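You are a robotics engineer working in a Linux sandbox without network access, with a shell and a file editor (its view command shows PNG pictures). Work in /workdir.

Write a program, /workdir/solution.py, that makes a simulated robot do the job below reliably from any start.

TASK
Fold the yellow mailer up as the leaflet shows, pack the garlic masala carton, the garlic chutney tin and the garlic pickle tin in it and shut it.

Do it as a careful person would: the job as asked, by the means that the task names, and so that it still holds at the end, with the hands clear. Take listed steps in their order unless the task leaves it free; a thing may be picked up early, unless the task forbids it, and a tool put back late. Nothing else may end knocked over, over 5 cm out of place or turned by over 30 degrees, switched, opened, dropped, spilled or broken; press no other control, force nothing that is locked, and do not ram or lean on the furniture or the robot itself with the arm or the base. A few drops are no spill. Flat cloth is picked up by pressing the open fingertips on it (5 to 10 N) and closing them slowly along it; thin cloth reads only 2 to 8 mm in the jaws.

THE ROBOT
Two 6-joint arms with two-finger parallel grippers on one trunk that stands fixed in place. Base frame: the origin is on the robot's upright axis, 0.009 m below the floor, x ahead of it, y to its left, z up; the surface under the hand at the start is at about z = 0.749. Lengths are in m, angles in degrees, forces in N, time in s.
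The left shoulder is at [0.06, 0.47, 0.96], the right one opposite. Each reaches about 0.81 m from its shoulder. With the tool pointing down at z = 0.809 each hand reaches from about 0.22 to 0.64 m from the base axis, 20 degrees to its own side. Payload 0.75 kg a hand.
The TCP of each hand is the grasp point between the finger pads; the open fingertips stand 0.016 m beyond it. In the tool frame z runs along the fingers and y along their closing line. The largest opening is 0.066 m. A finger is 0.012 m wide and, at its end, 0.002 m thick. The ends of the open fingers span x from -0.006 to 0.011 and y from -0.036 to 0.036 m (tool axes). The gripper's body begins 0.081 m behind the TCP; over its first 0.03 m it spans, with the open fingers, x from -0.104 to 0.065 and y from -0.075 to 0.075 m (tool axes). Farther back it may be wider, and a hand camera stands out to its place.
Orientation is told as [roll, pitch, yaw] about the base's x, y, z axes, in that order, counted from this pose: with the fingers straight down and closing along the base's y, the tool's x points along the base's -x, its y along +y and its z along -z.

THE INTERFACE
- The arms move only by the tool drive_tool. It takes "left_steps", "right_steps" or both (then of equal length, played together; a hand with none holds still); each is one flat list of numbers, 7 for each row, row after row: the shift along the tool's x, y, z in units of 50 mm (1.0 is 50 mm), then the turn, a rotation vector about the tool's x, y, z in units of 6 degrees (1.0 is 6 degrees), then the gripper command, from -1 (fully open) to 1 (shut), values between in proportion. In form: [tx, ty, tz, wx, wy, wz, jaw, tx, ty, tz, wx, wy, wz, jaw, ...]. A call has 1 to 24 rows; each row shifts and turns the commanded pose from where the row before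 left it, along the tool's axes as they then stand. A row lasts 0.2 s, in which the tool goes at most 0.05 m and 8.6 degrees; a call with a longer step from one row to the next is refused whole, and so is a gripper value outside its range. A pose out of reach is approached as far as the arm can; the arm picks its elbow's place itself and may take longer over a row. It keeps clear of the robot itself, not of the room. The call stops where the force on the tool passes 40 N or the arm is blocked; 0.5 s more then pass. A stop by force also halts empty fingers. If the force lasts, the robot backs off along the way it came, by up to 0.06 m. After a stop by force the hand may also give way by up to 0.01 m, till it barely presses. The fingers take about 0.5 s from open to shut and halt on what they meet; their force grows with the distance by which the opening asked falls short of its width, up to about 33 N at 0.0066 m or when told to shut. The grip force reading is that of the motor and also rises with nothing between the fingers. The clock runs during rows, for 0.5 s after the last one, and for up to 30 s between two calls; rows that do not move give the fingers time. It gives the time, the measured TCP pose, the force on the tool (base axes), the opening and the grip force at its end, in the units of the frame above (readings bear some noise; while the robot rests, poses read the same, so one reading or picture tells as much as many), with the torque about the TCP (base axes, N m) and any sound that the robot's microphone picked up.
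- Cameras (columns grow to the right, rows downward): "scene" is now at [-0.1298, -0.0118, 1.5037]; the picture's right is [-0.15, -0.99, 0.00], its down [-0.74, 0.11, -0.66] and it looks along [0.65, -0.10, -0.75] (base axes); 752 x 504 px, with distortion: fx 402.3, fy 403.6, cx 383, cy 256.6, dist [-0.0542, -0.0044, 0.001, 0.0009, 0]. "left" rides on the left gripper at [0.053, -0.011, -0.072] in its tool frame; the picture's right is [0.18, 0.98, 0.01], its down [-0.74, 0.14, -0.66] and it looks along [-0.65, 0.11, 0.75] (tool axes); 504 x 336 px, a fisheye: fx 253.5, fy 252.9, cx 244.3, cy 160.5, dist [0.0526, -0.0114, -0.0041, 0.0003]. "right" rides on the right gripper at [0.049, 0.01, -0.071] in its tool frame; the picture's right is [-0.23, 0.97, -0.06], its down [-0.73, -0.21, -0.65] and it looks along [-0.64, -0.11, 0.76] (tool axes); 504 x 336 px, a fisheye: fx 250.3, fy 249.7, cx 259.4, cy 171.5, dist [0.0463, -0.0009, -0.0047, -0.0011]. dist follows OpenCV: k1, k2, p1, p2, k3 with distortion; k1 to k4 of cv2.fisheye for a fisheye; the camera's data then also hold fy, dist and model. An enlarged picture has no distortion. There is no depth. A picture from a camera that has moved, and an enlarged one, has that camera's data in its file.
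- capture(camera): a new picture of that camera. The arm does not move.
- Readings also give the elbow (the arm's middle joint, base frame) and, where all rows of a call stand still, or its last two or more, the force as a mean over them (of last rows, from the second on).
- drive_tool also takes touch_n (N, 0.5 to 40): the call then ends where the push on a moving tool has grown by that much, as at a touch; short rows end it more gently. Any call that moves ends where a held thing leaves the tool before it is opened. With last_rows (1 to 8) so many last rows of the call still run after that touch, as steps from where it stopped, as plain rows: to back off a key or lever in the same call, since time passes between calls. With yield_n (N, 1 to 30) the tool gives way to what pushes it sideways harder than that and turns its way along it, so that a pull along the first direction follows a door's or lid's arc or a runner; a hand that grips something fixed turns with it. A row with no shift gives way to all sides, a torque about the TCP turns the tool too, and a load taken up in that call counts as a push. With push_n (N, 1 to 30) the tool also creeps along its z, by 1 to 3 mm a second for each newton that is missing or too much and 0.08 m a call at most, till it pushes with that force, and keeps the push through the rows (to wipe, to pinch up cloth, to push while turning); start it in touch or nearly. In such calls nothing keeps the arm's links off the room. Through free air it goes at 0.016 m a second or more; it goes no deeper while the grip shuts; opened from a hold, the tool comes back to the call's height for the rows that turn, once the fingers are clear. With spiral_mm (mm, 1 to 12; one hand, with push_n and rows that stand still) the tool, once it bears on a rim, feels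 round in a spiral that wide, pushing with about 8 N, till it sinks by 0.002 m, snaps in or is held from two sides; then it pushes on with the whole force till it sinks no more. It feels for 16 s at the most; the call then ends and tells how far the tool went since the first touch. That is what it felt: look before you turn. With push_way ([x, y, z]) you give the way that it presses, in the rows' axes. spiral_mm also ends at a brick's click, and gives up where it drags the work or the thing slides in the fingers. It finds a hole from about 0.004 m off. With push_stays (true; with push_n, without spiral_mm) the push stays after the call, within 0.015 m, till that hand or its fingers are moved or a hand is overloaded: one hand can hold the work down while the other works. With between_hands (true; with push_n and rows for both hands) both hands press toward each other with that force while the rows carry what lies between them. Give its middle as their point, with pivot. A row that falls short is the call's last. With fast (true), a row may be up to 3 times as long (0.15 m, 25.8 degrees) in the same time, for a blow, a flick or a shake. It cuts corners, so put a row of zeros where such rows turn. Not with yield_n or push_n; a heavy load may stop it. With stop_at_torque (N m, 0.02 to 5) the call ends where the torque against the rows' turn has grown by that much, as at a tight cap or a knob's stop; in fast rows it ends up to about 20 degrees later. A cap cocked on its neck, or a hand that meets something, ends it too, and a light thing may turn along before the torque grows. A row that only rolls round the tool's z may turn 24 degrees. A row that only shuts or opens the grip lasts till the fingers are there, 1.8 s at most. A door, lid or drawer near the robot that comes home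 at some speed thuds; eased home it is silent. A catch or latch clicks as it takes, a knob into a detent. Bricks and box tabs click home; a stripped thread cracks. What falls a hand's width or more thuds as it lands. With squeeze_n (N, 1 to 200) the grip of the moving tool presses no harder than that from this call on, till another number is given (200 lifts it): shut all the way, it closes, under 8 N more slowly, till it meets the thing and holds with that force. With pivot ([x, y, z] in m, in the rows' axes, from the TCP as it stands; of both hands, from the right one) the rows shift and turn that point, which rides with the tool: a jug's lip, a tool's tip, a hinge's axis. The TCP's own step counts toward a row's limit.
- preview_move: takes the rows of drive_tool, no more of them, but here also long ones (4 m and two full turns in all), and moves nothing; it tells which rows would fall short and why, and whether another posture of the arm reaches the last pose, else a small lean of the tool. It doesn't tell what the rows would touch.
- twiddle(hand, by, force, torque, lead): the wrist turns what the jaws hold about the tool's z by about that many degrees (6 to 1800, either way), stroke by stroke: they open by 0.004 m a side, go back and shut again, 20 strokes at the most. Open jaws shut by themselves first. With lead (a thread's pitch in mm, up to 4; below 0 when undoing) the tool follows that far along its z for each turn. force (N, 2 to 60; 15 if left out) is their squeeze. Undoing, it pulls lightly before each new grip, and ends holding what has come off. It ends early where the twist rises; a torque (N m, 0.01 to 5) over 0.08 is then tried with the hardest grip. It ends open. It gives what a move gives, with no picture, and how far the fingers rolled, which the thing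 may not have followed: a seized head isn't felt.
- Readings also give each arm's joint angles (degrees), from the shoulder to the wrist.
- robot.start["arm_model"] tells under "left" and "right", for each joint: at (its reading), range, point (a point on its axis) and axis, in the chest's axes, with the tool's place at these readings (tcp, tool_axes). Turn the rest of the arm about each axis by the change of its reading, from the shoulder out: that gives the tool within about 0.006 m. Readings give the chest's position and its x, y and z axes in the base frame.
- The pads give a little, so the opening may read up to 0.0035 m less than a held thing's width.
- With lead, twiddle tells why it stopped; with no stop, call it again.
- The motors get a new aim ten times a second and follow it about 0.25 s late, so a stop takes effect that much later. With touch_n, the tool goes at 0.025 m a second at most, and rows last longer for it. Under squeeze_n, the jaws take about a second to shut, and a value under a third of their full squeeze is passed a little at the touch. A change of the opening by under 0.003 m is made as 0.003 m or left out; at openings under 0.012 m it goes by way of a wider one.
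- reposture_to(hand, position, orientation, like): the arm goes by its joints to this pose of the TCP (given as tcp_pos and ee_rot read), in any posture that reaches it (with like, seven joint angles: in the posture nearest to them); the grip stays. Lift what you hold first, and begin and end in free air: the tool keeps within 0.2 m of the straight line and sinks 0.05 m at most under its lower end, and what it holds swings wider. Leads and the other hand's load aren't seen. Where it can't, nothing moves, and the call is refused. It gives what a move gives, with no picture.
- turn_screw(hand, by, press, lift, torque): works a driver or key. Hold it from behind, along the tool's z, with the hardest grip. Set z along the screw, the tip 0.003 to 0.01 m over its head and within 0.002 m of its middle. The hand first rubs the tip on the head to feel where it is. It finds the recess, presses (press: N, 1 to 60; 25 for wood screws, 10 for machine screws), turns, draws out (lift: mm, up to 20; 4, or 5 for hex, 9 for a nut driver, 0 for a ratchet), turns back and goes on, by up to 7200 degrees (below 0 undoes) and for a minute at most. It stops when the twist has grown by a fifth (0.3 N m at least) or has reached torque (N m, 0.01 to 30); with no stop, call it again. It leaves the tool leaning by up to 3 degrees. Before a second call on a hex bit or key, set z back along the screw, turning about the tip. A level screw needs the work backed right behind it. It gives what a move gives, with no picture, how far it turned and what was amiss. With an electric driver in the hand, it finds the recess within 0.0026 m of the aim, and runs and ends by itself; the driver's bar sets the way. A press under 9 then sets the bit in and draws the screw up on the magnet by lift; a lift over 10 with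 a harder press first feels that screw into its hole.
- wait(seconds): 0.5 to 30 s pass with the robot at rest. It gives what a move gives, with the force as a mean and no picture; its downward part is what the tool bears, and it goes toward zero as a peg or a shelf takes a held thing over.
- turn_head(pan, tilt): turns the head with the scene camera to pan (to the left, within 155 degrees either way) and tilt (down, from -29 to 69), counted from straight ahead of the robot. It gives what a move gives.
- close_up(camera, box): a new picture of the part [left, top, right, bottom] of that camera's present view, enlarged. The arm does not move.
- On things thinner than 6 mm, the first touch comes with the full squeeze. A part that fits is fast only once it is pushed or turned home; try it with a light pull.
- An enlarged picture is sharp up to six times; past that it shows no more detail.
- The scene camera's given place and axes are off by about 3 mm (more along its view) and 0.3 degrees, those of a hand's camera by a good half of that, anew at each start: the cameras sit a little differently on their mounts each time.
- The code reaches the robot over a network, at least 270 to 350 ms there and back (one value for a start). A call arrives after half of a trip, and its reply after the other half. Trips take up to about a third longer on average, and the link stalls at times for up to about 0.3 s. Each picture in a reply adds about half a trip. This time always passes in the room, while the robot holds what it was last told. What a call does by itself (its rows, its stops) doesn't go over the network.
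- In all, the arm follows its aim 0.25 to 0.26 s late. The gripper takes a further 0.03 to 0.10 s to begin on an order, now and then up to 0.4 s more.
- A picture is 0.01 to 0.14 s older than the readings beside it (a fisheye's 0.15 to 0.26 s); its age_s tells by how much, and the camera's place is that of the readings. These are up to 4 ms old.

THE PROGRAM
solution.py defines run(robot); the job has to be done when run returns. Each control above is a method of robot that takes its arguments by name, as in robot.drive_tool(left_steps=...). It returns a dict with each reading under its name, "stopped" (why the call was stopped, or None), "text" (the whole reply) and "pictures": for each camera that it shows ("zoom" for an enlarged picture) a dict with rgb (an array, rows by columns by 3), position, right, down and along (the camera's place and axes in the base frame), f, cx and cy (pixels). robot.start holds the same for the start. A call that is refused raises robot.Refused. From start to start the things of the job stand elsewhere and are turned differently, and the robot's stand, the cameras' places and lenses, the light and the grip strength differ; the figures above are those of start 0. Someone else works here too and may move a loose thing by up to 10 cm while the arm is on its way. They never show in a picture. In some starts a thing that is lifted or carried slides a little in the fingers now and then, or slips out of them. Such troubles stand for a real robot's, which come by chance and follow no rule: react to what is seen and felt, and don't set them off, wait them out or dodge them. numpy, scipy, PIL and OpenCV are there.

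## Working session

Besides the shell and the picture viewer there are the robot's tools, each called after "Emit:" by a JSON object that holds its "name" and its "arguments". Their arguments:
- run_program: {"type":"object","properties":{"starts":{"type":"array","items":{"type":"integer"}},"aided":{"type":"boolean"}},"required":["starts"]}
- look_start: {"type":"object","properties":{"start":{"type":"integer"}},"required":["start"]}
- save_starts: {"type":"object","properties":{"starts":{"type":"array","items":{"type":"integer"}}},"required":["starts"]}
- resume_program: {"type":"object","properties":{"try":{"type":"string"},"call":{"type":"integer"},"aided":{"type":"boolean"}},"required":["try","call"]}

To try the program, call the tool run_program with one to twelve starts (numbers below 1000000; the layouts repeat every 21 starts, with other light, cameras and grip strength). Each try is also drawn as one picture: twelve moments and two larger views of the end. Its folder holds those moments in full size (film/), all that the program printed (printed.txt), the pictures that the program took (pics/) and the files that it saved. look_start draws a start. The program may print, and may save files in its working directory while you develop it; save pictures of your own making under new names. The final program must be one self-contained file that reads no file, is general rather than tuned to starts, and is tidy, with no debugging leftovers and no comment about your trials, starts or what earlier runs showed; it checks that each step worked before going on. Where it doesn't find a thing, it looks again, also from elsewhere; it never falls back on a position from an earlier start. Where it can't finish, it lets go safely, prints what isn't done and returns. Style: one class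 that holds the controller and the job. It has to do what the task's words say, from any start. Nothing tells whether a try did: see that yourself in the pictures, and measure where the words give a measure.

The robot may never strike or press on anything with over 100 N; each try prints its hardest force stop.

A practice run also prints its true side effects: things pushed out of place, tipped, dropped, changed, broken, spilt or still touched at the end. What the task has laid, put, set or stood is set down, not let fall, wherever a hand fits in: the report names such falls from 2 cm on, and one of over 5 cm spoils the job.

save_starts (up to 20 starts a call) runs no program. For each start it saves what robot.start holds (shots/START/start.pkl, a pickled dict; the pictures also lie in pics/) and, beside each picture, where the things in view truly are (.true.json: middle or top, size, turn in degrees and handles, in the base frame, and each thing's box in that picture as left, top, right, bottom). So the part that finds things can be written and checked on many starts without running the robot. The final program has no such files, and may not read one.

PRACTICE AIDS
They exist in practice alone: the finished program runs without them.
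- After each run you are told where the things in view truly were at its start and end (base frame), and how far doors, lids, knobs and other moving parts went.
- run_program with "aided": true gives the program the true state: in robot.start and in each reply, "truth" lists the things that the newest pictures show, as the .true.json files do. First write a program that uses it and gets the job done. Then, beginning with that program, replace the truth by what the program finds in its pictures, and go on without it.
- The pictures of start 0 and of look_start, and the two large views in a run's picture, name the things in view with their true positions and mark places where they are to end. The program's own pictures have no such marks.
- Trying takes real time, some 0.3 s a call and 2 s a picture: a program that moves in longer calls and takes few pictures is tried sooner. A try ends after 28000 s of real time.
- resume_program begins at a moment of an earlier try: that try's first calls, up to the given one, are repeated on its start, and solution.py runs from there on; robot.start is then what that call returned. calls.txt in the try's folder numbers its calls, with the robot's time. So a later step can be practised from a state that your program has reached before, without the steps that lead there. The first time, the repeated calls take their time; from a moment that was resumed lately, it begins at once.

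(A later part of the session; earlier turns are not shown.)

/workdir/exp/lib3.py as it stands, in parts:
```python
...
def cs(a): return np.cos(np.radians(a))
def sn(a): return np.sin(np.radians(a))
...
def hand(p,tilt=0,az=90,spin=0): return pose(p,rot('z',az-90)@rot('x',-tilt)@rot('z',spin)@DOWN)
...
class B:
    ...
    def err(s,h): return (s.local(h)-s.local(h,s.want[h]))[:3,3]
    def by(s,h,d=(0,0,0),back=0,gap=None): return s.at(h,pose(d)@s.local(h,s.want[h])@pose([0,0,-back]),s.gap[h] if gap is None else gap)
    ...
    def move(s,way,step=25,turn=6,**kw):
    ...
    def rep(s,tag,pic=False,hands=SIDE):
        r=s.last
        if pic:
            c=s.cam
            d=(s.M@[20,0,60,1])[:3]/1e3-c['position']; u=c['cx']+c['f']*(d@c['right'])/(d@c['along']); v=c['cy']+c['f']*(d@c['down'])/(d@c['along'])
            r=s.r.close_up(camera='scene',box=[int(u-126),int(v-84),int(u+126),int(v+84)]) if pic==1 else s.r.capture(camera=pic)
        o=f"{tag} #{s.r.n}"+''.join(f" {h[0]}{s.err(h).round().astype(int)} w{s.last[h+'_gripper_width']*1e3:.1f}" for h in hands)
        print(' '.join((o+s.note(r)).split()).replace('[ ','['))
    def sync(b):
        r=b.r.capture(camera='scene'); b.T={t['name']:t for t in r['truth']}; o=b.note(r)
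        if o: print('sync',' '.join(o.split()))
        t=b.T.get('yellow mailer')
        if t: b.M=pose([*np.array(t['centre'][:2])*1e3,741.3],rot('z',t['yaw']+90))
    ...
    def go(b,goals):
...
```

```bash
cd /workdir && ls . exp tools runs | head -150
```

```text
.:
003_start0_fit.pkl
004_start3_fit.pkl
exp
pics
runs
shots
solution.py
src
start0
tools
v

exp:
base.py
e1.py
e10.py
e11.py
e2.py
e3.py
e4.py
e5.py
e6.py
e7.py
e8.py
e9.py
lib0.py
lib1.py
lib2.py
lib3.py

runs:
002_start0
003_start0
004_start0
004_start3
005_start3
006_start3
007_start3
008_start3
009_start3
010_start3
011_start3
012_start3
013_start3
014_start3
015_start3
016_start3
017_start3
018_start3
019_start3
020_start3
021_start3
022_start3
023_start3
024_start3
025_start3
026_start3
027_start3
028_start3
029_start3
030_start3
031_start3
032_start3
033_start3
034_start3

tools:
calfit.py
flatfit.py
fric.py
geo.py
kin.py
mk.py
mk3.py
mont.py
rect.py
```

```bash
cd /workdir && cat exp/lib3.py && cat exp/e11.py && cat tools/mk3.py
```

```text
import numpy as np, pickle, time
from scipy.spatial.transform import Rotation as Rot
np.set_printoptions(precision=1,suppress=True,linewidth=200)
SIDE={'left':1,'right':-1}; L,R='left','right'; OTHER={L:R,R:L}
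DOWN=np.diag([-1.,1,-1]); UPPER=np.array([59.55,0,300]); FORE=300.; WRIST=199.7; TIP=np.array([2.5,0,16])
def cs(a): return np.cos(np.radians(a))
def sn(a): return np.sin(np.radians(a))
def rot(ax,a):
    c,s=cs(a),sn(a)
    return np.array({'x':[[1,0,0],[0,c,-s],[0,s,c]],'y':[[c,0,s],[0,1,0],[-s,0,c]],'z':[[c,-s,0],[s,c,0],[0,0,1]]}[ax])
def pose(p=(0,0,0),R=np.eye(3)):
    T=np.eye(4); T[:3,:3]=R; T[:3,3]=p; return T
inv=np.linalg.inv; norm=np.linalg.norm
def rv(R): return Rot.from_matrix(R).as_rotvec(degrees=True)
def wrap(a): return (a+180)%360-180
def fk(h,q):
    s=-SIDE[h]; R=rot('z',s*q[0])@rot('y',q[1]); p=np.array([60,470*SIDE[h],960])+R@UPPER
    R=R@rot('y',q[2]); p=p+R[:,2]*FORE
    R=R@rot('z',s*q[3])@rot('y',q[4])@rot('z',s*q[5]); return pose(p+R[:,2]*WRIST,R)
def ik(h,T,bend=1):
    s=-SIDE[h]; w=T[:3,3]-T[:3,2]*WRIST-[60,470*SIDE[h],960]
    a=np.degrees(np.arctan2(w[1],w[0])); r=np.hypot(w[0],w[1]); d=np.hypot(r,w[2]); l1=norm(UPPER); l2=FORE
    b=np.degrees(np.arctan2(r,w[2])); u=b-np.degrees(np.arccos(np.clip((l1*l1+d*d-l2*l2)/(2*l1*d),-1,1))); f=b+np.degrees(np.arccos(np.clip((l2*l2+d*d-l1*l1)/(2*l2*d),-1,1)))
    q2=u-np.degrees(np.arctan2(UPPER[0],UPPER[2])); M=(rot('z',a)@rot('y',f)).T@T[:3,:3]; N=M*bend
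    return np.array([s*a,q2,f-q2,s*np.degrees(np.arctan2(N[1,2],N[0,2])),bend*np.degrees(np.arccos(min(1,M[2,2]))),s*np.degrees(np.arctan2(N[2,1],-N[2,0]))])
KP=np.array([43,265,227,10,37,10.4])
def jac(h,q):
    f=lambda q:(fk(h,q)@[*TIP,1])[:3]; p=f(q)
    return np.array([f(q+d)-p for d in np.eye(6)*.01]).T/1e3/np.radians(.01)
def blend(A,B,t): return pose(A[:3,3]+(B[:3,3]-A[:3,3])*t,A[:3,:3]@Rot.from_rotvec(rv(A[:3,:3].T@B[:3,:3])*t,degrees=True).as_matrix())
def apart(A,B,step,turn): return max(norm((A-B)[:3,3])/step,norm(rv(A[:3,:3].T@B[:3,:3]))/turn)
HINGE=dict(b=(None,61.5,0),f=(None,61.5,180),l=('b',124.8,0),k=('l',244.8,0),be=('b',95,90),fe=('f',95,90),w=('l',87,90),o=(None,98.1,90),t=('o',161.3,90),i=('t',168.1,90))
def frame(n,A):
    if n is None: return np.eye(4)
    p,d,az=HINGE[n]; Z=pose(R=rot('z',az))@pose([d,0,0]); return frame(p,A)@Z@pose(R=rot('y',-A.get(n,0)))@inv(Z)
def hand(p,tilt=0,az=90,spin=0): return pose(p,rot('z',az-90)@rot('x',-tilt)@rot('z',spin)@DOWN)
NAMES={'back wall':'b','front wall':'f','lid':'l','tuck flap':'k','back ear':'be','front ear':'fe','lid wing':'w','outer wall':'o','wall top':'t','inner wall':'i'}
class Counted:
    def __init__(s,r,n): s.r=r; s.n=n; s.start=r.start; s.Refused=r.Refused
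    def __getattr__(s,k):
        def f(**kw):
            o=getattr(s.r,k)(**kw); s.n+=1; return o
        return f
STATE=None; DRY=False
OFF={R:[0,2,-1.8],L:[0,0,1.0]}
class B:
    def __init__(s,robot):
        s.r=Counted(robot,0); s.last=robot.start; s.done=[]; s.ang={h:dict.fromkeys(HINGE,0.) for h in SIDE}
        s.__dict__.update(pickle.loads(STATE)); s.r.n=s.n
    def mark(s,name):
        s.done.append(name); s.n=s.r.n; d={k:v for k,v in s.__dict__.items() if k!='r'}; d['last']={k:v for k,v in s.last.items() if k not in('pictures','arm_model')}
        pickle.dump(d,open(f'state_{name}.pkl','wb')); print('MARK',name,s.n)
    def bend(s,h): return 1 if s.want[h][4]>0 else -1
    def read(s,h): return pose(np.array(s.last[h+'_tcp_pos'])*1e3,Rot.from_euler('xyz',s.last[h+'_ee_rot'],degrees=True).as_matrix()@DOWN)
    def joints(s,h): return ik(h,s.read(h),1 if s.last[h+'_joint angles'][4]>0 else -1) if len(s.last[h+'_joint angles'])==6 else ik(h,s.read(h),1 if s.last[h+'_joint angles'][5]>0 else -1)
    def tip(s,h,q=None): return fk(h,(s.joints(h) if q is None else q)+s.delta[h])@pose(TIP)
    def at(s,h,T,gap=0,F=(0,0,0),M=None):
        M=s.M if M is None else M; S=np.diag([1,SIDE[h],1,1])
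        return pose(OFF[h])@M@S@T@S,gap,(M@S)[:3,:3]@F
    def local(s,h,q=None):
        S=np.diag([1,SIDE[h],1,1]); return S@inv(pose(OFF[h])@s.M)@s.tip(h,q)@S
    def err(s,h): return (s.local(h)-s.local(h,s.want[h]))[:3,3]
    def by(s,h,d=(0,0,0),back=0,gap=None): return s.at(h,pose(d)@s.local(h,s.want[h])@pose([0,0,-back]),s.gap[h] if gap is None else gap)
    def solve(s,h,T,bend=None): return ik(h,T@pose(-TIP),bend or s.bend(h))-s.delta[h]
    def move(s,way,step=25,turn=6,**kw):
        way={h:(w if isinstance(w,list) else [w]) for h,w in way.items()}; plan=[]
        now={h:(s.tip(h,s.want[h]),s.gap[h],s.F[h]) for h in way}
        for k in range(max(map(len,way.values()))):
            tg={h:w[min(k,len(w)-1)] for h,w in way.items()}
            n=int(np.ceil(max(max(apart(now[h][0],T,step,turn),norm(F-now[h][2])/2,.1) for h,(T,g,F) in tg.items())))
            for t in np.arange(1,n+1)/n:
                plan.append({h:(s.solve(h,blend(now[h][0],T,t)),now[h][1]+(g-now[h][1])*t,now[h][2]+(F-now[h][2])*t) for h,(T,g,F) in tg.items()})
            now=tg
        return s.play(plan,**kw)
    def swing(s,goals):
        """joint-space transit; goals: hand -> list of (q, gap)"""
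        P={}
        for h,way in goals.items():
            q=s.want[h]; P[h]=[]
            for g,gap in way:
                for v in [g]:
                    u=np.linspace(q,v,9); n=int(np.ceil(max(8*max(apart(fk(h,a),fk(h,b),42,7.8) for a,b in zip(u,u[1:])),abs(v-q).max()/14,.1)))
                    P[h]+=[(k,gap,np.zeros(3)) for k in np.linspace(q,v,n+1)[1:]]; q=v
        return s.play([{h:p[min(i,len(p)-1)] for h,p in P.items()} for i in range(max(map(len,P.values())))])
    def play(s,plan,still=0,free=False,**kw):
        rows={h:[] for h in plan[0]}; s.plan=plan
        for P in plan:
            A={}
            for h,(q,s.gap[h],s.F[h]) in P.items():
                s.slip[h]=np.clip(s.slip[h]+(q-s.want[h])/.08,-1,1); s.want[h]=q
                load=sn(q[1]+11)+.5*sn(q[1]+q[2]); half=np.array([.15,.2+.5*load,.37,.22,.2,.18]); mid=np.array([0,half[1]-.38,-.05,0,.15,0])
                A[h]=fk(h,q-mid-s.bias[h]+half*s.slip[h]+np.degrees(jac(h,q).T@s.F[h]/KP))
            m=int(np.ceil(max(max(apart(A[h],s.aim[h],48,8.4),.1) for h in A)))
            for h in A:
                for j in range(m):
                    N=blend(s.aim[h],A[h],1/(m-j)); D=inv(s.aim[h])@N; s.aim[h]=N
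                    rows[h].append([*(D[:3,3]/50),*(rv(D[:3,:3])/6),1-s.gap[h]/33])
        for h in rows: rows[h]+=[[0]*6+rows[h][-1][6:]]*still
        for i in range(0,len(rows[h]),24):
            s.last=r=s.r.drive_tool(**{h+'_steps':[float(x) for row in rows[h][i:i+24] for x in row] for h in rows},**kw)
            extra=[l[:170] for l in r['text'].split('\n') if l and not l.startswith(('left_','right_','clock','chest','head','stops so')) and 'joints allow' not in l]
            if extra and s.__dict__.get('said',-9)<s.r.n-3: print('  !',extra)
            if extra: s.said=s.r.n
            if r['stopped'] or 'out of reach' in r['text']:
                for h in rows: s.aim[h]=s.read(h); s.want[h]=s.joints(h); s.F[h]=np.zeros(3)
                return False
        for h in rows:
            d=s.joints(h)-s.want[h]
            if abs(d).max()>12: print('  !joints',h,s.last[h+'_joint angles'],s.want[h]); raise SystemExit
            if free: s.bias[h]+=.7*d
        return True
    def wait(s,t): s.last=s.r.wait(seconds=t)
    def note(s,r):
        o=''
        for t in sorted(r.get('truth',[]),key=lambda t:t['name']):
            if t['name']=='yellow mailer': o+=f" M{(inv(s.M)@[*np.array(t['centre'])*1e3,1])[:3].round().astype(int)} y{t['yaw']+90-rv(s.M[:3,:3])[2]:.0f}"+(f" t{t['tilt']}" if t['tilt'] else '')
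            elif 'now' in t:
                w=t['name'].split()[2:]; hs=[w.pop(0)] if w[0] in SIDE else list(SIDE); k=NAMES[' '.join(w)]
                if abs(t['now']-s.__dict__.setdefault('told',{}).get(t['name'],0))>1.9: o+=f" {hs[0][0].upper() if len(hs)==1 else ''}{k}{t['now']:.0f}"; s.told[t['name']]=t['now']
                for h in hs: s.ang[h][k]=t['now']
        return o
    def rep(s,tag,pic=False,hands=SIDE):
        r=s.last
        if pic:
            c=s.cam
            d=(s.M@[20,0,60,1])[:3]/1e3-c['position']; u=c['cx']+c['f']*(d@c['right'])/(d@c['along']); v=c['cy']+c['f']*(d@c['down'])/(d@c['along'])
            r=s.r.close_up(camera='scene',box=[int(u-126),int(v-84),int(u+126),int(v+84)]) if pic==1 else s.r.capture(camera=pic)
        o=f"{tag} #{s.r.n}"+''.join(f" {h[0]}{s.err(h).round().astype(int)} w{s.last[h+'_gripper_width']*1e3:.1f}" for h in hands)
        print(' '.join((o+s.note(r)).split()).replace('[ ','['))
    def sync(b):
        r=b.r.capture(camera='scene'); b.T={t['name']:t for t in r['truth']}; o=b.note(r)
        if o: print('sync',' '.join(o.split()))
        t=b.T.get('yellow mailer')
        if t: b.M=pose([*np.array(t['centre'][:2])*1e3,741.3],rot('z',t['yaw']+90))
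    def set(b,h,/,**A):
        for k,v in A.items():
            for g in (SIDE if k in 'bflk' else [h]): b.ang[g][k]=v
    # ---- primitives
    def go(b,goals):
        for h,(tg,bend) in goals.items():
            q=b.solve(h,tg[0],bend); q0=b.want[h]; arm=[8,12,98]; g=tg[1]
            if bend!=b.bend(h):
                m=(q[5]+q0[5])/2; b.swing({h:[(np.r_[arm,q0[3:]],g),(np.r_[arm,0,-25*bend,m],g)]})
                b.want[h]=k=np.r_[arm,0,25*bend,m]; T=fk(h,k)
                b.last=b.r.reposture_to(hand=h,position=list(T[:3,3]/1e3),orientation=list(Rot.from_matrix(T[:3,:3]@DOWN).as_euler('xyz',degrees=True)),like=[float(x) for x in np.insert(k,2,0)]); b.aim[h]=T
                if not DRY: print('repost',b.joints(h)-k)
                b.swing({h:[(np.r_[arm,q[3:]],g),(q,g)]})
            elif abs(q-q0)[3:].max()<50: b.swing({h:[(q,g)]})
            else: b.swing({h:[(np.r_[arm,q0[3:]],g),(np.r_[arm,q[3:]],g),(q,g)]})
    def park(b,h): b.swing({h:[(np.r_[8,12,98,b.want[h][3:]],b.gap[h])]})
    def hold(b,h,x=0,y=153,N=8,tilt=27):
        at=lambda z,dy=0,F=0:b.at(h,hand([x,y+dy,z],tilt,spin=-90),56,(0,0,-F))
        b.go({h:(at(80,35),1)}); b.move({h:at(30)},free=True); b.move({h:at(11)},free=True); b.move({h:[at(4),at(4,0,N)]},step=3)
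    def unhold(b,h,park=True):
        b.move({h:[b.by(h,(0,0,12)),b.by(h,(0,30,65))]},step=15)
        if park: b.park(h)
    def lift(b,h,x,y,r,key,top=60,N=3):
        at=lambda a,du,dz,N=0:b.at(h,hand([x,y+r*cs(a)+du,r*sn(a)+dz],7),0,(0,-N,0))
        b.go({h:(at(0,25,70),1)})
        for k in range(4):
            b.move({h:at(0,10,20)},free=True,squeeze_n=200); b.move({h:at(0,9,5)},free=True); b.move({h:at(0,9,-3.5-k)},step=3); z0=-3.5-k+b.err(h)[2]; b.rep(f'land {z0:.1f}',0,[h])
            b.move({h:at(0,2,z0-1.5,N)},step=2); b.rep('push',0,[h]); b.move({h:at(0,2,z0+4,N)},step=1)
            b.move({h:[at(a,2,z0,N*np.interp(a,(0,20,60),(1,1,.6))) for a in np.linspace(0,top,6)[1:]]},step=3); b.rep('lift',0,[h])
            b.move({h:[at(top/2,4,0),at(top/2,25,5),at(top/2,35,50)]},step=12); b.sync()
            if DRY: b.set(h,**{key:top/2})
            if b.ang[h][key]>top/4: return
        raise SystemExit
    def carry(b,h,M):
        panel,G=b.grip[h]; M0=b.M; T=frame(panel,b.cmd[h])@G; b.carrying=True
        b.move({h:[b.at(h,T,M=blend(M0,M,t)) for t in np.linspace(0,1,5)[1:]]},step=12,turn=4); b.M=M; b.carrying=False
    def pinch(b,h,panel,xy,az,bend,/,spin=0,gap=40,back=55,**A):
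        b.grip=b.__dict__.get('grip',{}); b.grip[h]=(panel,hand([*xy,0],90,az,spin)); b.cmd=b.__dict__.get('cmd',{}); b.cmd[h]={**b.ang[h],**A}
        T=frame(panel,b.cmd[h])@b.grip[h][1]; N=frame(panel,b.ang[h])@b.grip[h][1]
        def at(d,z=0,g=gap):
            p=(N@[0,0,-d,1])[:3]; p[2]=z+max(p[2],4+abs(T[2,1])*gap/2); return b.at(h,pose(p,T[:3,:3]),g)
        b.go({h:(at(back+15,25),bend)}); b.move({h:at(back)},free=True); b.move({h:[at(25),at(0)]},step=14); b.rep('open',0,[h]); b.move({h:at(0,0,8)},still=1,squeeze_n=200); b.move({h:b.at(h,T)},still=2); b.set(h,**b.cmd[h])
        if b.last[h+'_gripper_width']<.0008 and not DRY: b.rep('MISSED',1); raise SystemExit
    def turn(b,h,*keys,step=8,turn=5,**kw):
        panel,G=b.grip[h]
        for K in keys:
            A=b.cmd[h]; way=[]
            n=int(np.ceil(max(abs(K[k]-A[k]) for k in K)/turn+.01)); As=[{**A,**{k:A[k]+(K[k]-A[k])*t for k in K}} for t in np.arange(1,n+1)/n]
            b.dryang=(h,As); b.move({h:[b.at(h,frame(panel,a)@G) for a in As]},step=step*1.5,turn=8,**kw); b.dryang=None; b.cmd[h]=As[-1]; b.set(h,**K)
    def release(b,h,gap=30,back=60,then=(0,40,50)):
        b.move({h:b.by(h,gap=gap)},still=1); b.move({h:b.by(h,(0,0,8),back)},step=15); del b.grip[h]; b.move({h:b.by(h,then)})
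def run(robot):
    b=B(robot)
    try:
        for f in STEPS:
            if f.__name__ not in b.done: f(b); b.mark(f.__name__)
    except SystemExit: pass
def spot(h,x,y,yaw): return pose([x,y*SIDE[h],741.3],rot('z',yaw*SIDE[h]))
def prep(b): pass
def over(b,h,w,M,top=143):
    e=w+'e'
    b.turn(h,{w:70,e:20}); b.rep('70',0,[h]); b.turn(h,{w:110,e:0},{w:top,e:-24}); b.rep('top',1,[h]); b.turn(h,{w:top-6}); b.carry(h,M); b.turn(h,{w:top}); b.wait(15); b.rep('held',0,[h])
    b.turn(h,{w:84,e:5}); b.release(h); b.sync()
def back0(b,h=R): b.hold(OTHER[h],90,90); b.sync(); b.lift(h,88,95,56,'be')
def back(b,h=R):
    b.pinch(h,'be',(103,120),60,-1,be=45,b=9); b.unhold(OTHER[h]); b.rep('pinched',1,[h]); b.carry(h,spot(h,340,20,5)); b.rep('carried',0,[h]); over(b,h,'b',spot(OTHER[h],395,70,-24))
def front0(b,h=L): b.hold(OTHER[h],-8,tilt=14); b.sync(); b.lift(h,-88,95,56,'fe')
def front(b,h=L):
    b.pinch(h,'fe',(-103,120),132,1,fe=54); b.unhold(OTHER[h]); b.rep('pinched',1,[h]); over(b,h,'f',spot(h,342,0,0))
def bear(b,h):
    b.pinch(h,'be',(101,128),58,-1); b.rep('pinched',0,[h]); a=b.ang[h]['b']; b.turn(h,dict(be=40,b=a),dict(be=70,b=75)); b.rep('70',0); b.turn(h,dict(be=132)); b.rep('top',1); b.wait(15); b.turn(h,dict(be=80,b=77)); b.release(h,back=30,then=(-10,40,50)); b.sync()
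def fear(b,h):
    b.pinch(h,'fe',(-101,125),180,1,back=40); b.rep('pinched',0,[h]); b.turn(h,dict(fe=136)); b.rep('top',1); b.wait(15); b.turn(h,dict(fe=82)); b.release(h,back=50); b.sync()
def ears_l(b): b.hold(R); b.sync(); bear(b,L); fear(b,L)
def ears_r(b): b.unhold(R,False); b.hold(L); b.sync(); bear(b,R); fear(b,R); b.rep('end',1)
STEPS=[prep,back0,back,front0,front,ears_l,ears_r]
"""mk3.py exp/eN.py run mark: builds solution.py (lib3 + experiment + saved state) and dry-runs it with clearance checks."""
import sys,pickle,json,numpy as np,cv2
src=open('/workdir/exp/lib3.py').read()+open(sys.argv[1]).read()
st=open(f'/workdir/runs/{sys.argv[2]}/state_{sys.argv[3]}.pkl','rb').read(); src+=f'\nSTATE={st!r}\n'; print('resume',sys.argv[2],'call',pickle.loads(st)['n'])
open('/workdir/solution.py','w').write(src)
G={}; exec(src,G); globals().update({k:G[k] for k in 'fk pose Rot DOWN SIDE frame inv B'.split()})
def box(x,y,z,d=14): return np.array(np.meshgrid(*[np.linspace(a,b,int((b-a)/d)+2) for a,b in(x,y,z)])).reshape(3,-1).T
PARTS=dict(rail=box((-22,26),(-75,75),(-105,-74)),cam=box((40,62),(-20,20),(-83,-61)),d405=box((-108,-60),(-23,23),(-130,-88)),motor=box((-32,32),(-32,32),(-225,-110),22))
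def fingers(g):
    o=[]
    for d in np.linspace(12,72,9):
        for x in(-3-d*.38,2,8+d*.24):
            for y in(d*.09,min(1.5+d*.46,28)): o+=[[x,g/2+y,16-d],[x,-g/2-y,16-d]]
    return np.array(o)
r=lambda a,b,c,d:[(a,c),(b,c),(b,d),(a,d)]
ear=[(65.8,95),(65.8,147.5),(69.5,151),(106,151),(119,127),(121.5,95)]
OUT=dict(b=r(61.5,124.8,-5,95),f=r(-124,-61.5,-5,95),l=r(124.8,244.8,-5,87),k=r(244.8,300,-5,82),be=ear,fe=[(-x,y) for x,y in ear],w=[(127,87),(131,100),(150,122),(176.5,140),(217,140),(237.5,87)],o=r(-61.5,61.5,98,161.3),i=r(-56,56,168,229))
def sd(P,poly):
    p=np.array(poly,float); e=np.roll(p,-1,0)-p; n=e[:,::-1]*[1,-1]/np.linalg.norm(e,axis=1)[:,None]; n*=np.sign(((p-p.mean(0))*n).sum(1))[:,None]
    return np.maximum((P[:,:2]@n.T-(p*n).sum(1)).max(1),abs(P[:,2])-1.5).min()
class Fake:
    Refused=RuntimeError; start={}; t=0; seen=None
    def reply(s):
        b=s.b; o=dict(clock=s.t,text='',stopped=None,truth=[])
        for h in SIDE:
            T=fk(h,b.want[h]); o[h+'_tcp_pos']=T[:3,3]/1e3; o[h+'_ee_rot']=Rot.from_matrix(T[:3,:3]@DOWN).as_euler('xyz',degrees=True); o[h+'_gripper_width']=b.gap[h]/1e3; o[h+'_ft_force']=o[h+'_ft_torque']=[0,0,0]; o[h+'_grasp_force']=0; o[h+'_joint angles']=b.want[h]
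        return o
    def drive_tool(s,**kw):
        b=s.b; s.t+=.9+.2*max(len(v) for k,v in kw.items() if 'steps' in k)/7
        if s.seen is b.plan: return s.reply()
        s.seen=b.plan; W={}
        def w(k,v,lim):
            if v<lim: W[k]=min(W.get(k,1e9),round(float(v)))
        for i,row in enumerate(b.plan):
            P={}
            for h in SIDE:
                q,g=row[h][:2] if h in row else (b.want[h],b.gap[h]); T=fk(h,q+b.delta[h]); parts={k:p@T[:3,:3].T+T[:3,3] for k,p in {**PARTS,'fing':fingers(g)}.items()}; P[h]=p=np.vstack(list(parts.values())); n=h[0]+' '
                if h in row:
                    w(n+'j2',70-q[1],5); w(n+'j3',q[2],25); w(n+'j5',min(126-q[4],q[4]+105),6); w(n+'roll',175-max(abs(q[3]),abs(q[5])),8)
                    if abs(q[3])>1: w(n+'sing',abs(q[4]),15)
                    w(n+'deck',np.maximum(p[:,0]-178,p[:,2]-833).min(),12)
                elif not getattr(b,'dryang',None): continue
                for k,p in parts.items():
                    if k!='fing': w(n+k+' table',p[:,2].min()-740,6)
                    w(n+'leaflet',600+(p[:,2]-740)[p[:,0].argmax()]*.3-p[:,0].max(),0)
                    pm=np.c_[p,np.ones(len(p))]@inv(b.M).T
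                    for side in ([] if getattr(b,'carrying',0) else SIDE):
                        A=dict(b.ang[side]); d=getattr(b,'dryang',None)
                        if d: A.update({k:v for k,v in d[1][min(len(d[1])-1,round((i+1)/len(b.plan)*len(d[1])-.5))].items() if side==d[0] or k in 'bflk'})
                        for name,poly in OUT.items():
                            w(f'{n}{k}-{side[0] if name not in "bflk" else ""}{name}',sd((pm*[1,SIDE[side],1,1])@inv(frame(name,A)).T,poly),-1.2 if k=='fing' else 5)
            w('hands',np.linalg.norm(P['left'][::2,None]-P['right'][::2],axis=2).min(),30)
        W={k:v for k,v in W.items() if 'fing' not in k or not getattr(b,'grip',{}).get({'l':'left','r':'right'}[k[0]])}
        if W: print('<'+', '.join(f'{k} {v}' for k,v in W.items())+'>',end=' ')
        return s.reply()
    def wait(s,seconds): s.t+=seconds; return s.reply()
    def capture(s,**k): return s.reply()
    close_up=reposture_to=capture
f=Fake(); init=B.__init__
def ini(s,r): init(s,r); f.b=s
B.__init__=ini; B.rep=lambda s,tag,*a,**k:print(tag,end=' | '); B.mark=lambda s,n:print('MARK',n); G['DRY']=True
G['run'](f); print('time',round(f.t))
```

```bash
cd /workdir
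ls runs/034_start3 runs/034_start3/pics | head -60; ls start0/pics; ls v | tail -20; cat tools/geo.py
```

```text
runs/034_start3:
calls.txt
film
film.png
pics
printed.txt
solution.py
state_ears_l.pkl
state_ears_r.pkl

runs/034_start3/pics:
131_scene.json
131_scene.png
136_scene.json
136_scene.png
148_zoom.json
148_zoom.png
156_scene.json
156_scene.png
168_zoom.json
168_zoom.png
175_scene.json
175_scene.png
182_scene.json
182_scene.png
194_zoom.json
194_zoom.png
201_scene.json
201_scene.png
213_zoom.json
213_zoom.png
220_scene.json
220_scene.png
221_zoom.json
221_zoom.png
000_left.json
000_left.png
000_right.json
000_right.png
000_scene.json
000_scene.png
a.png
m0.png
m12.png
m16.png
m4.png
m8.png
o.txt
import numpy as np
G={}; s=open('/workdir/exp/lib2.py').read(); exec(s,G); globals().update({k:G[k] for k in 'fk ik pose rot Rot DOWN cs sn SIDE L R TIP'.split()})
def box(x,y,z,n=4): return np.array(np.meshgrid(np.linspace(*x,n),np.linspace(*y,2*n),np.linspace(*z,n))).reshape(3,-1).T
PARTS=dict(rail=box((-22,26),(-75,75),(-105,-74)),cam=box((40,62),(-20,20),(-83,-61)),d405=box((-108,-60),(-23,23),(-130,-88)),motor=box((-32,32),(-32,32),(-225,-110)))
H=dict(b=(None,61.5,0),f=(None,61.5,180),l=('b',124.8,0),k=('l',244.8,0),be=('b',95,90),fe=('f',95,90),w=('l',87,90),o=(None,98.1,90),t=('o',161.3,90),i=('t',168.1,90))
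def frame(n,A):
    if n is None: return np.eye(4)
    p,d,az=H[n]; Z=pose(R=rot('z',az))@pose([d,0,0]); return frame(p,A)@Z@pose(R=rot('y',-A.get(n,0)))@np.linalg.inv(Z)
def hand(p,tilt,az,spin): return pose(p,rot('z',az-90)@rot('x',-tilt)@rot('z',spin)@DOWN)
def lidgap(P,A):
    Q=(np.linalg.inv(frame('l',A))@np.c_[P,np.ones(len(P))].T).T
    w=np.interp(Q[:,0],(127,139,150,176,217,237.5,300),(87,112,122,140,140,87,82))
    return np.maximum.reduce([abs(Q[:,2]),abs(Q[:,1])-w,125-Q[:,0],Q[:,0]-300]).min() if not((Q[:,2]<0)&(Q[:,2]>-25)&(abs(Q[:,1])<w)&(Q[:,0]>125)&(Q[:,0]<300)).any() else -5
def path(Ts,As,X=380,Y=0,yaw=0,flip=0,show=False):
    """left hand; margins along a list of mailer-frame tip poses"""
    M=pose([X,Y,741.3],rot('z',yaw)); m={}; q0=None
    for T,A in zip(Ts,As):
        Tm=T@pose(-TIP); W=M@Tm; q=ik(L,W)
        c=[q,q*[1,1,1,1,-1,1]+[0,0,0,180,0,180]]
        if q0 is None: q=(c[flip]+180)%360-180
        else: q=min([q0+(k-q0+180)%360-180 for k in c],key=lambda k:abs(k-q0).sum())
        q0=q; Pm=np.vstack(list(PARTS.values()))@Tm[:3,:3].T+Tm[:3,3]; P=Pm@M[:3,:3].T+M[:3,3]
        v=dict(j2=70-q[1],j3=q[2]-20,j5=min(126-q[4],q[4]+105),sing=abs(q[4])-10,roll=175-max(abs(q[3]),abs(q[5])),table=Pm[:,2].min()-2,deck=np.maximum(P[:,0]-178,P[:,2]-833).min()-5,lid=lidgap(Pm,A)+5)
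        if show: print({k:round(x) for k,x in A.items()},q.round(),{k:round(x) for k,x in v.items() if x<15})
        for k in v: m[k]=min(m.get(k,99),round(v[k]))
    return m
def between(keys,n=4):
    return [{k:a.get(k,0)+(b.get(k,0)-a.get(k,0))*t for k in {*a,*b}} for a,b in zip(keys,keys[1:]) for t in np.arange(n)/n]+[keys[-1]]
def pinch(panel,xy,az,spin,keys,n=4,**k):
    As=between(keys,n); return path([frame(panel,A)@hand([*xy,0],90,az,spin) for A in As],As,**k)
def top(res,n=6):
    for k,m in sorted(res,key=lambda r:sum(np.exp(-v/8) for v in r[1].values()))[:n]: print(k,{a:v for a,v in m.items() if v<20})
```

View /workdir/start0/pics/000_scene.png

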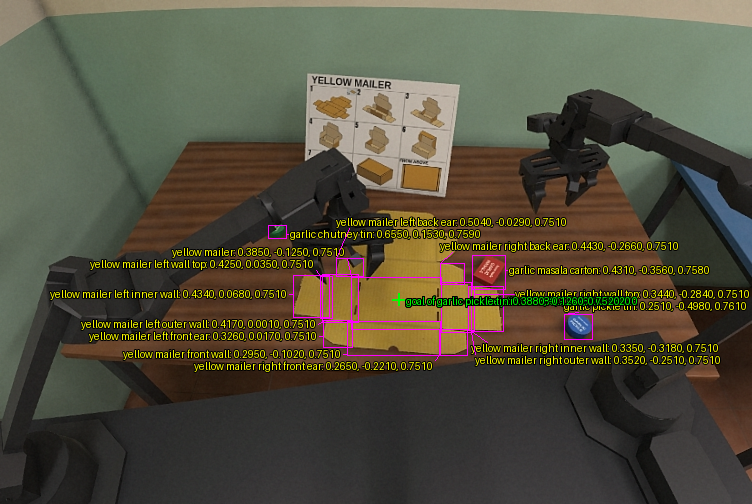

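View /workdir/runs/034_start3/pics/221_zoom.png

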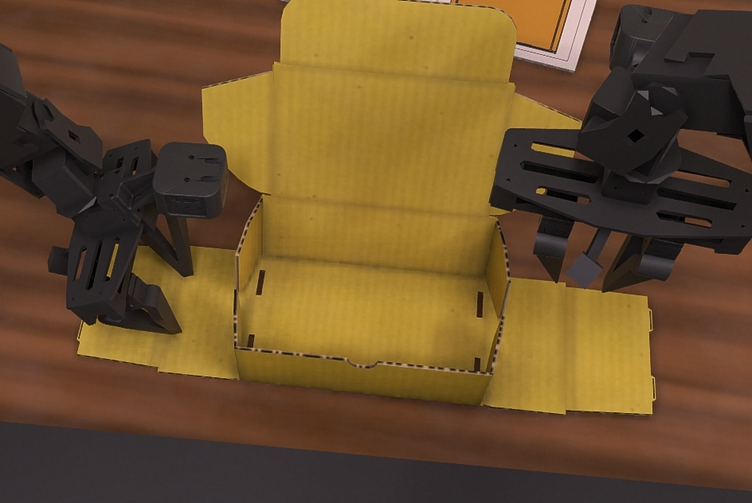

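```bash
cd /workdir && cat > exp/e12.py <<'EOF'
def inside(b,h,x=-8,y=0,N=10,tilt=35):
    at=lambda z,dy=0,F=0:b.at(h,hand([x,y+dy,z],tilt,spin=-90),40,(0,0,-F))
    b.go({h:(at(110,45),1)}); b.move({h:[at(60,10),at(30)]},free=True); b.move({h:at(11)},free=True); b.move({h:[at(4),at(4,0,N)]},step=3)
def s0(b,h=R):
    g=OTHER[h]; b.move({g:[b.by(g,(0,0,12)),b.by(g,(0,20,110))]},step=15); inside(b,g); b.sync(); b.rep('hold',1)
def s1(b,h=R):
    x,y,r,N,top=0,165,63,3,50
    at=lambda a,du,dz,N=0:b.at(h,hand([x,y+r*cs(a)+du,r*sn(a)+dz],7),0,(0,-N,0))
    b.go({h:(at(0,25,70),1)})
    b.move({h:at(0,10,20)},free=True,squeeze_n=200); b.move({h:at(0,9,5)},free=True); b.move({h:at(0,9,-3.5)},step=3); z0=-3.5+b.err(h)[2]; b.rep(f'land {z0:.1f}',0,[h])
    b.move({h:at(0,2,z0-1.5,N)},step=2); b.rep('push',1,[h]); b.move({h:at(0,2,z0+4,N)},step=1)
    for a in (10,20,30,40,50):
        b.move({h:at(a,2,z0,N)},step=3); b.rep(f'lift{a}',a==30,[h])
    b.move({h:[at(top/2,4,0),at(top/2,25,5),at(top/2,35,50)]},step=12); b.rep('end',1); b.sync()
STEPS=[s0,s1]
EOF
export OMP_NUM_THREADS=1; python tools/mk3.py exp/e12.py 034_start3 ears_r
```

```text
resume 034_start3 call 182
<l cam-lfe 1> <l cam-lfe 0, l rail-f 3, l cam-lbe 5> hold | MARK s0
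land -3.5 | push | lift10 | lift20 | lift30 | lift40 | lift50 | end | MARK s1
time 31
```

```bash
cd /workdir && sed -i 's/def inside(b,h,x=-8,y=0,N=10,tilt=35)/def inside(b,h,x=-4,y=-18,N=10,tilt=30)/' exp/e12.py && export OMP_NUM_THREADS=1; python tools/mk3.py exp/e12.py 034_start3 ears_r
```

```text
resume 034_start3 call 182
hold | MARK s0
land -3.5 | push | lift10 | lift20 | lift30 | lift40 | lift50 | end | MARK s1
time 31
```

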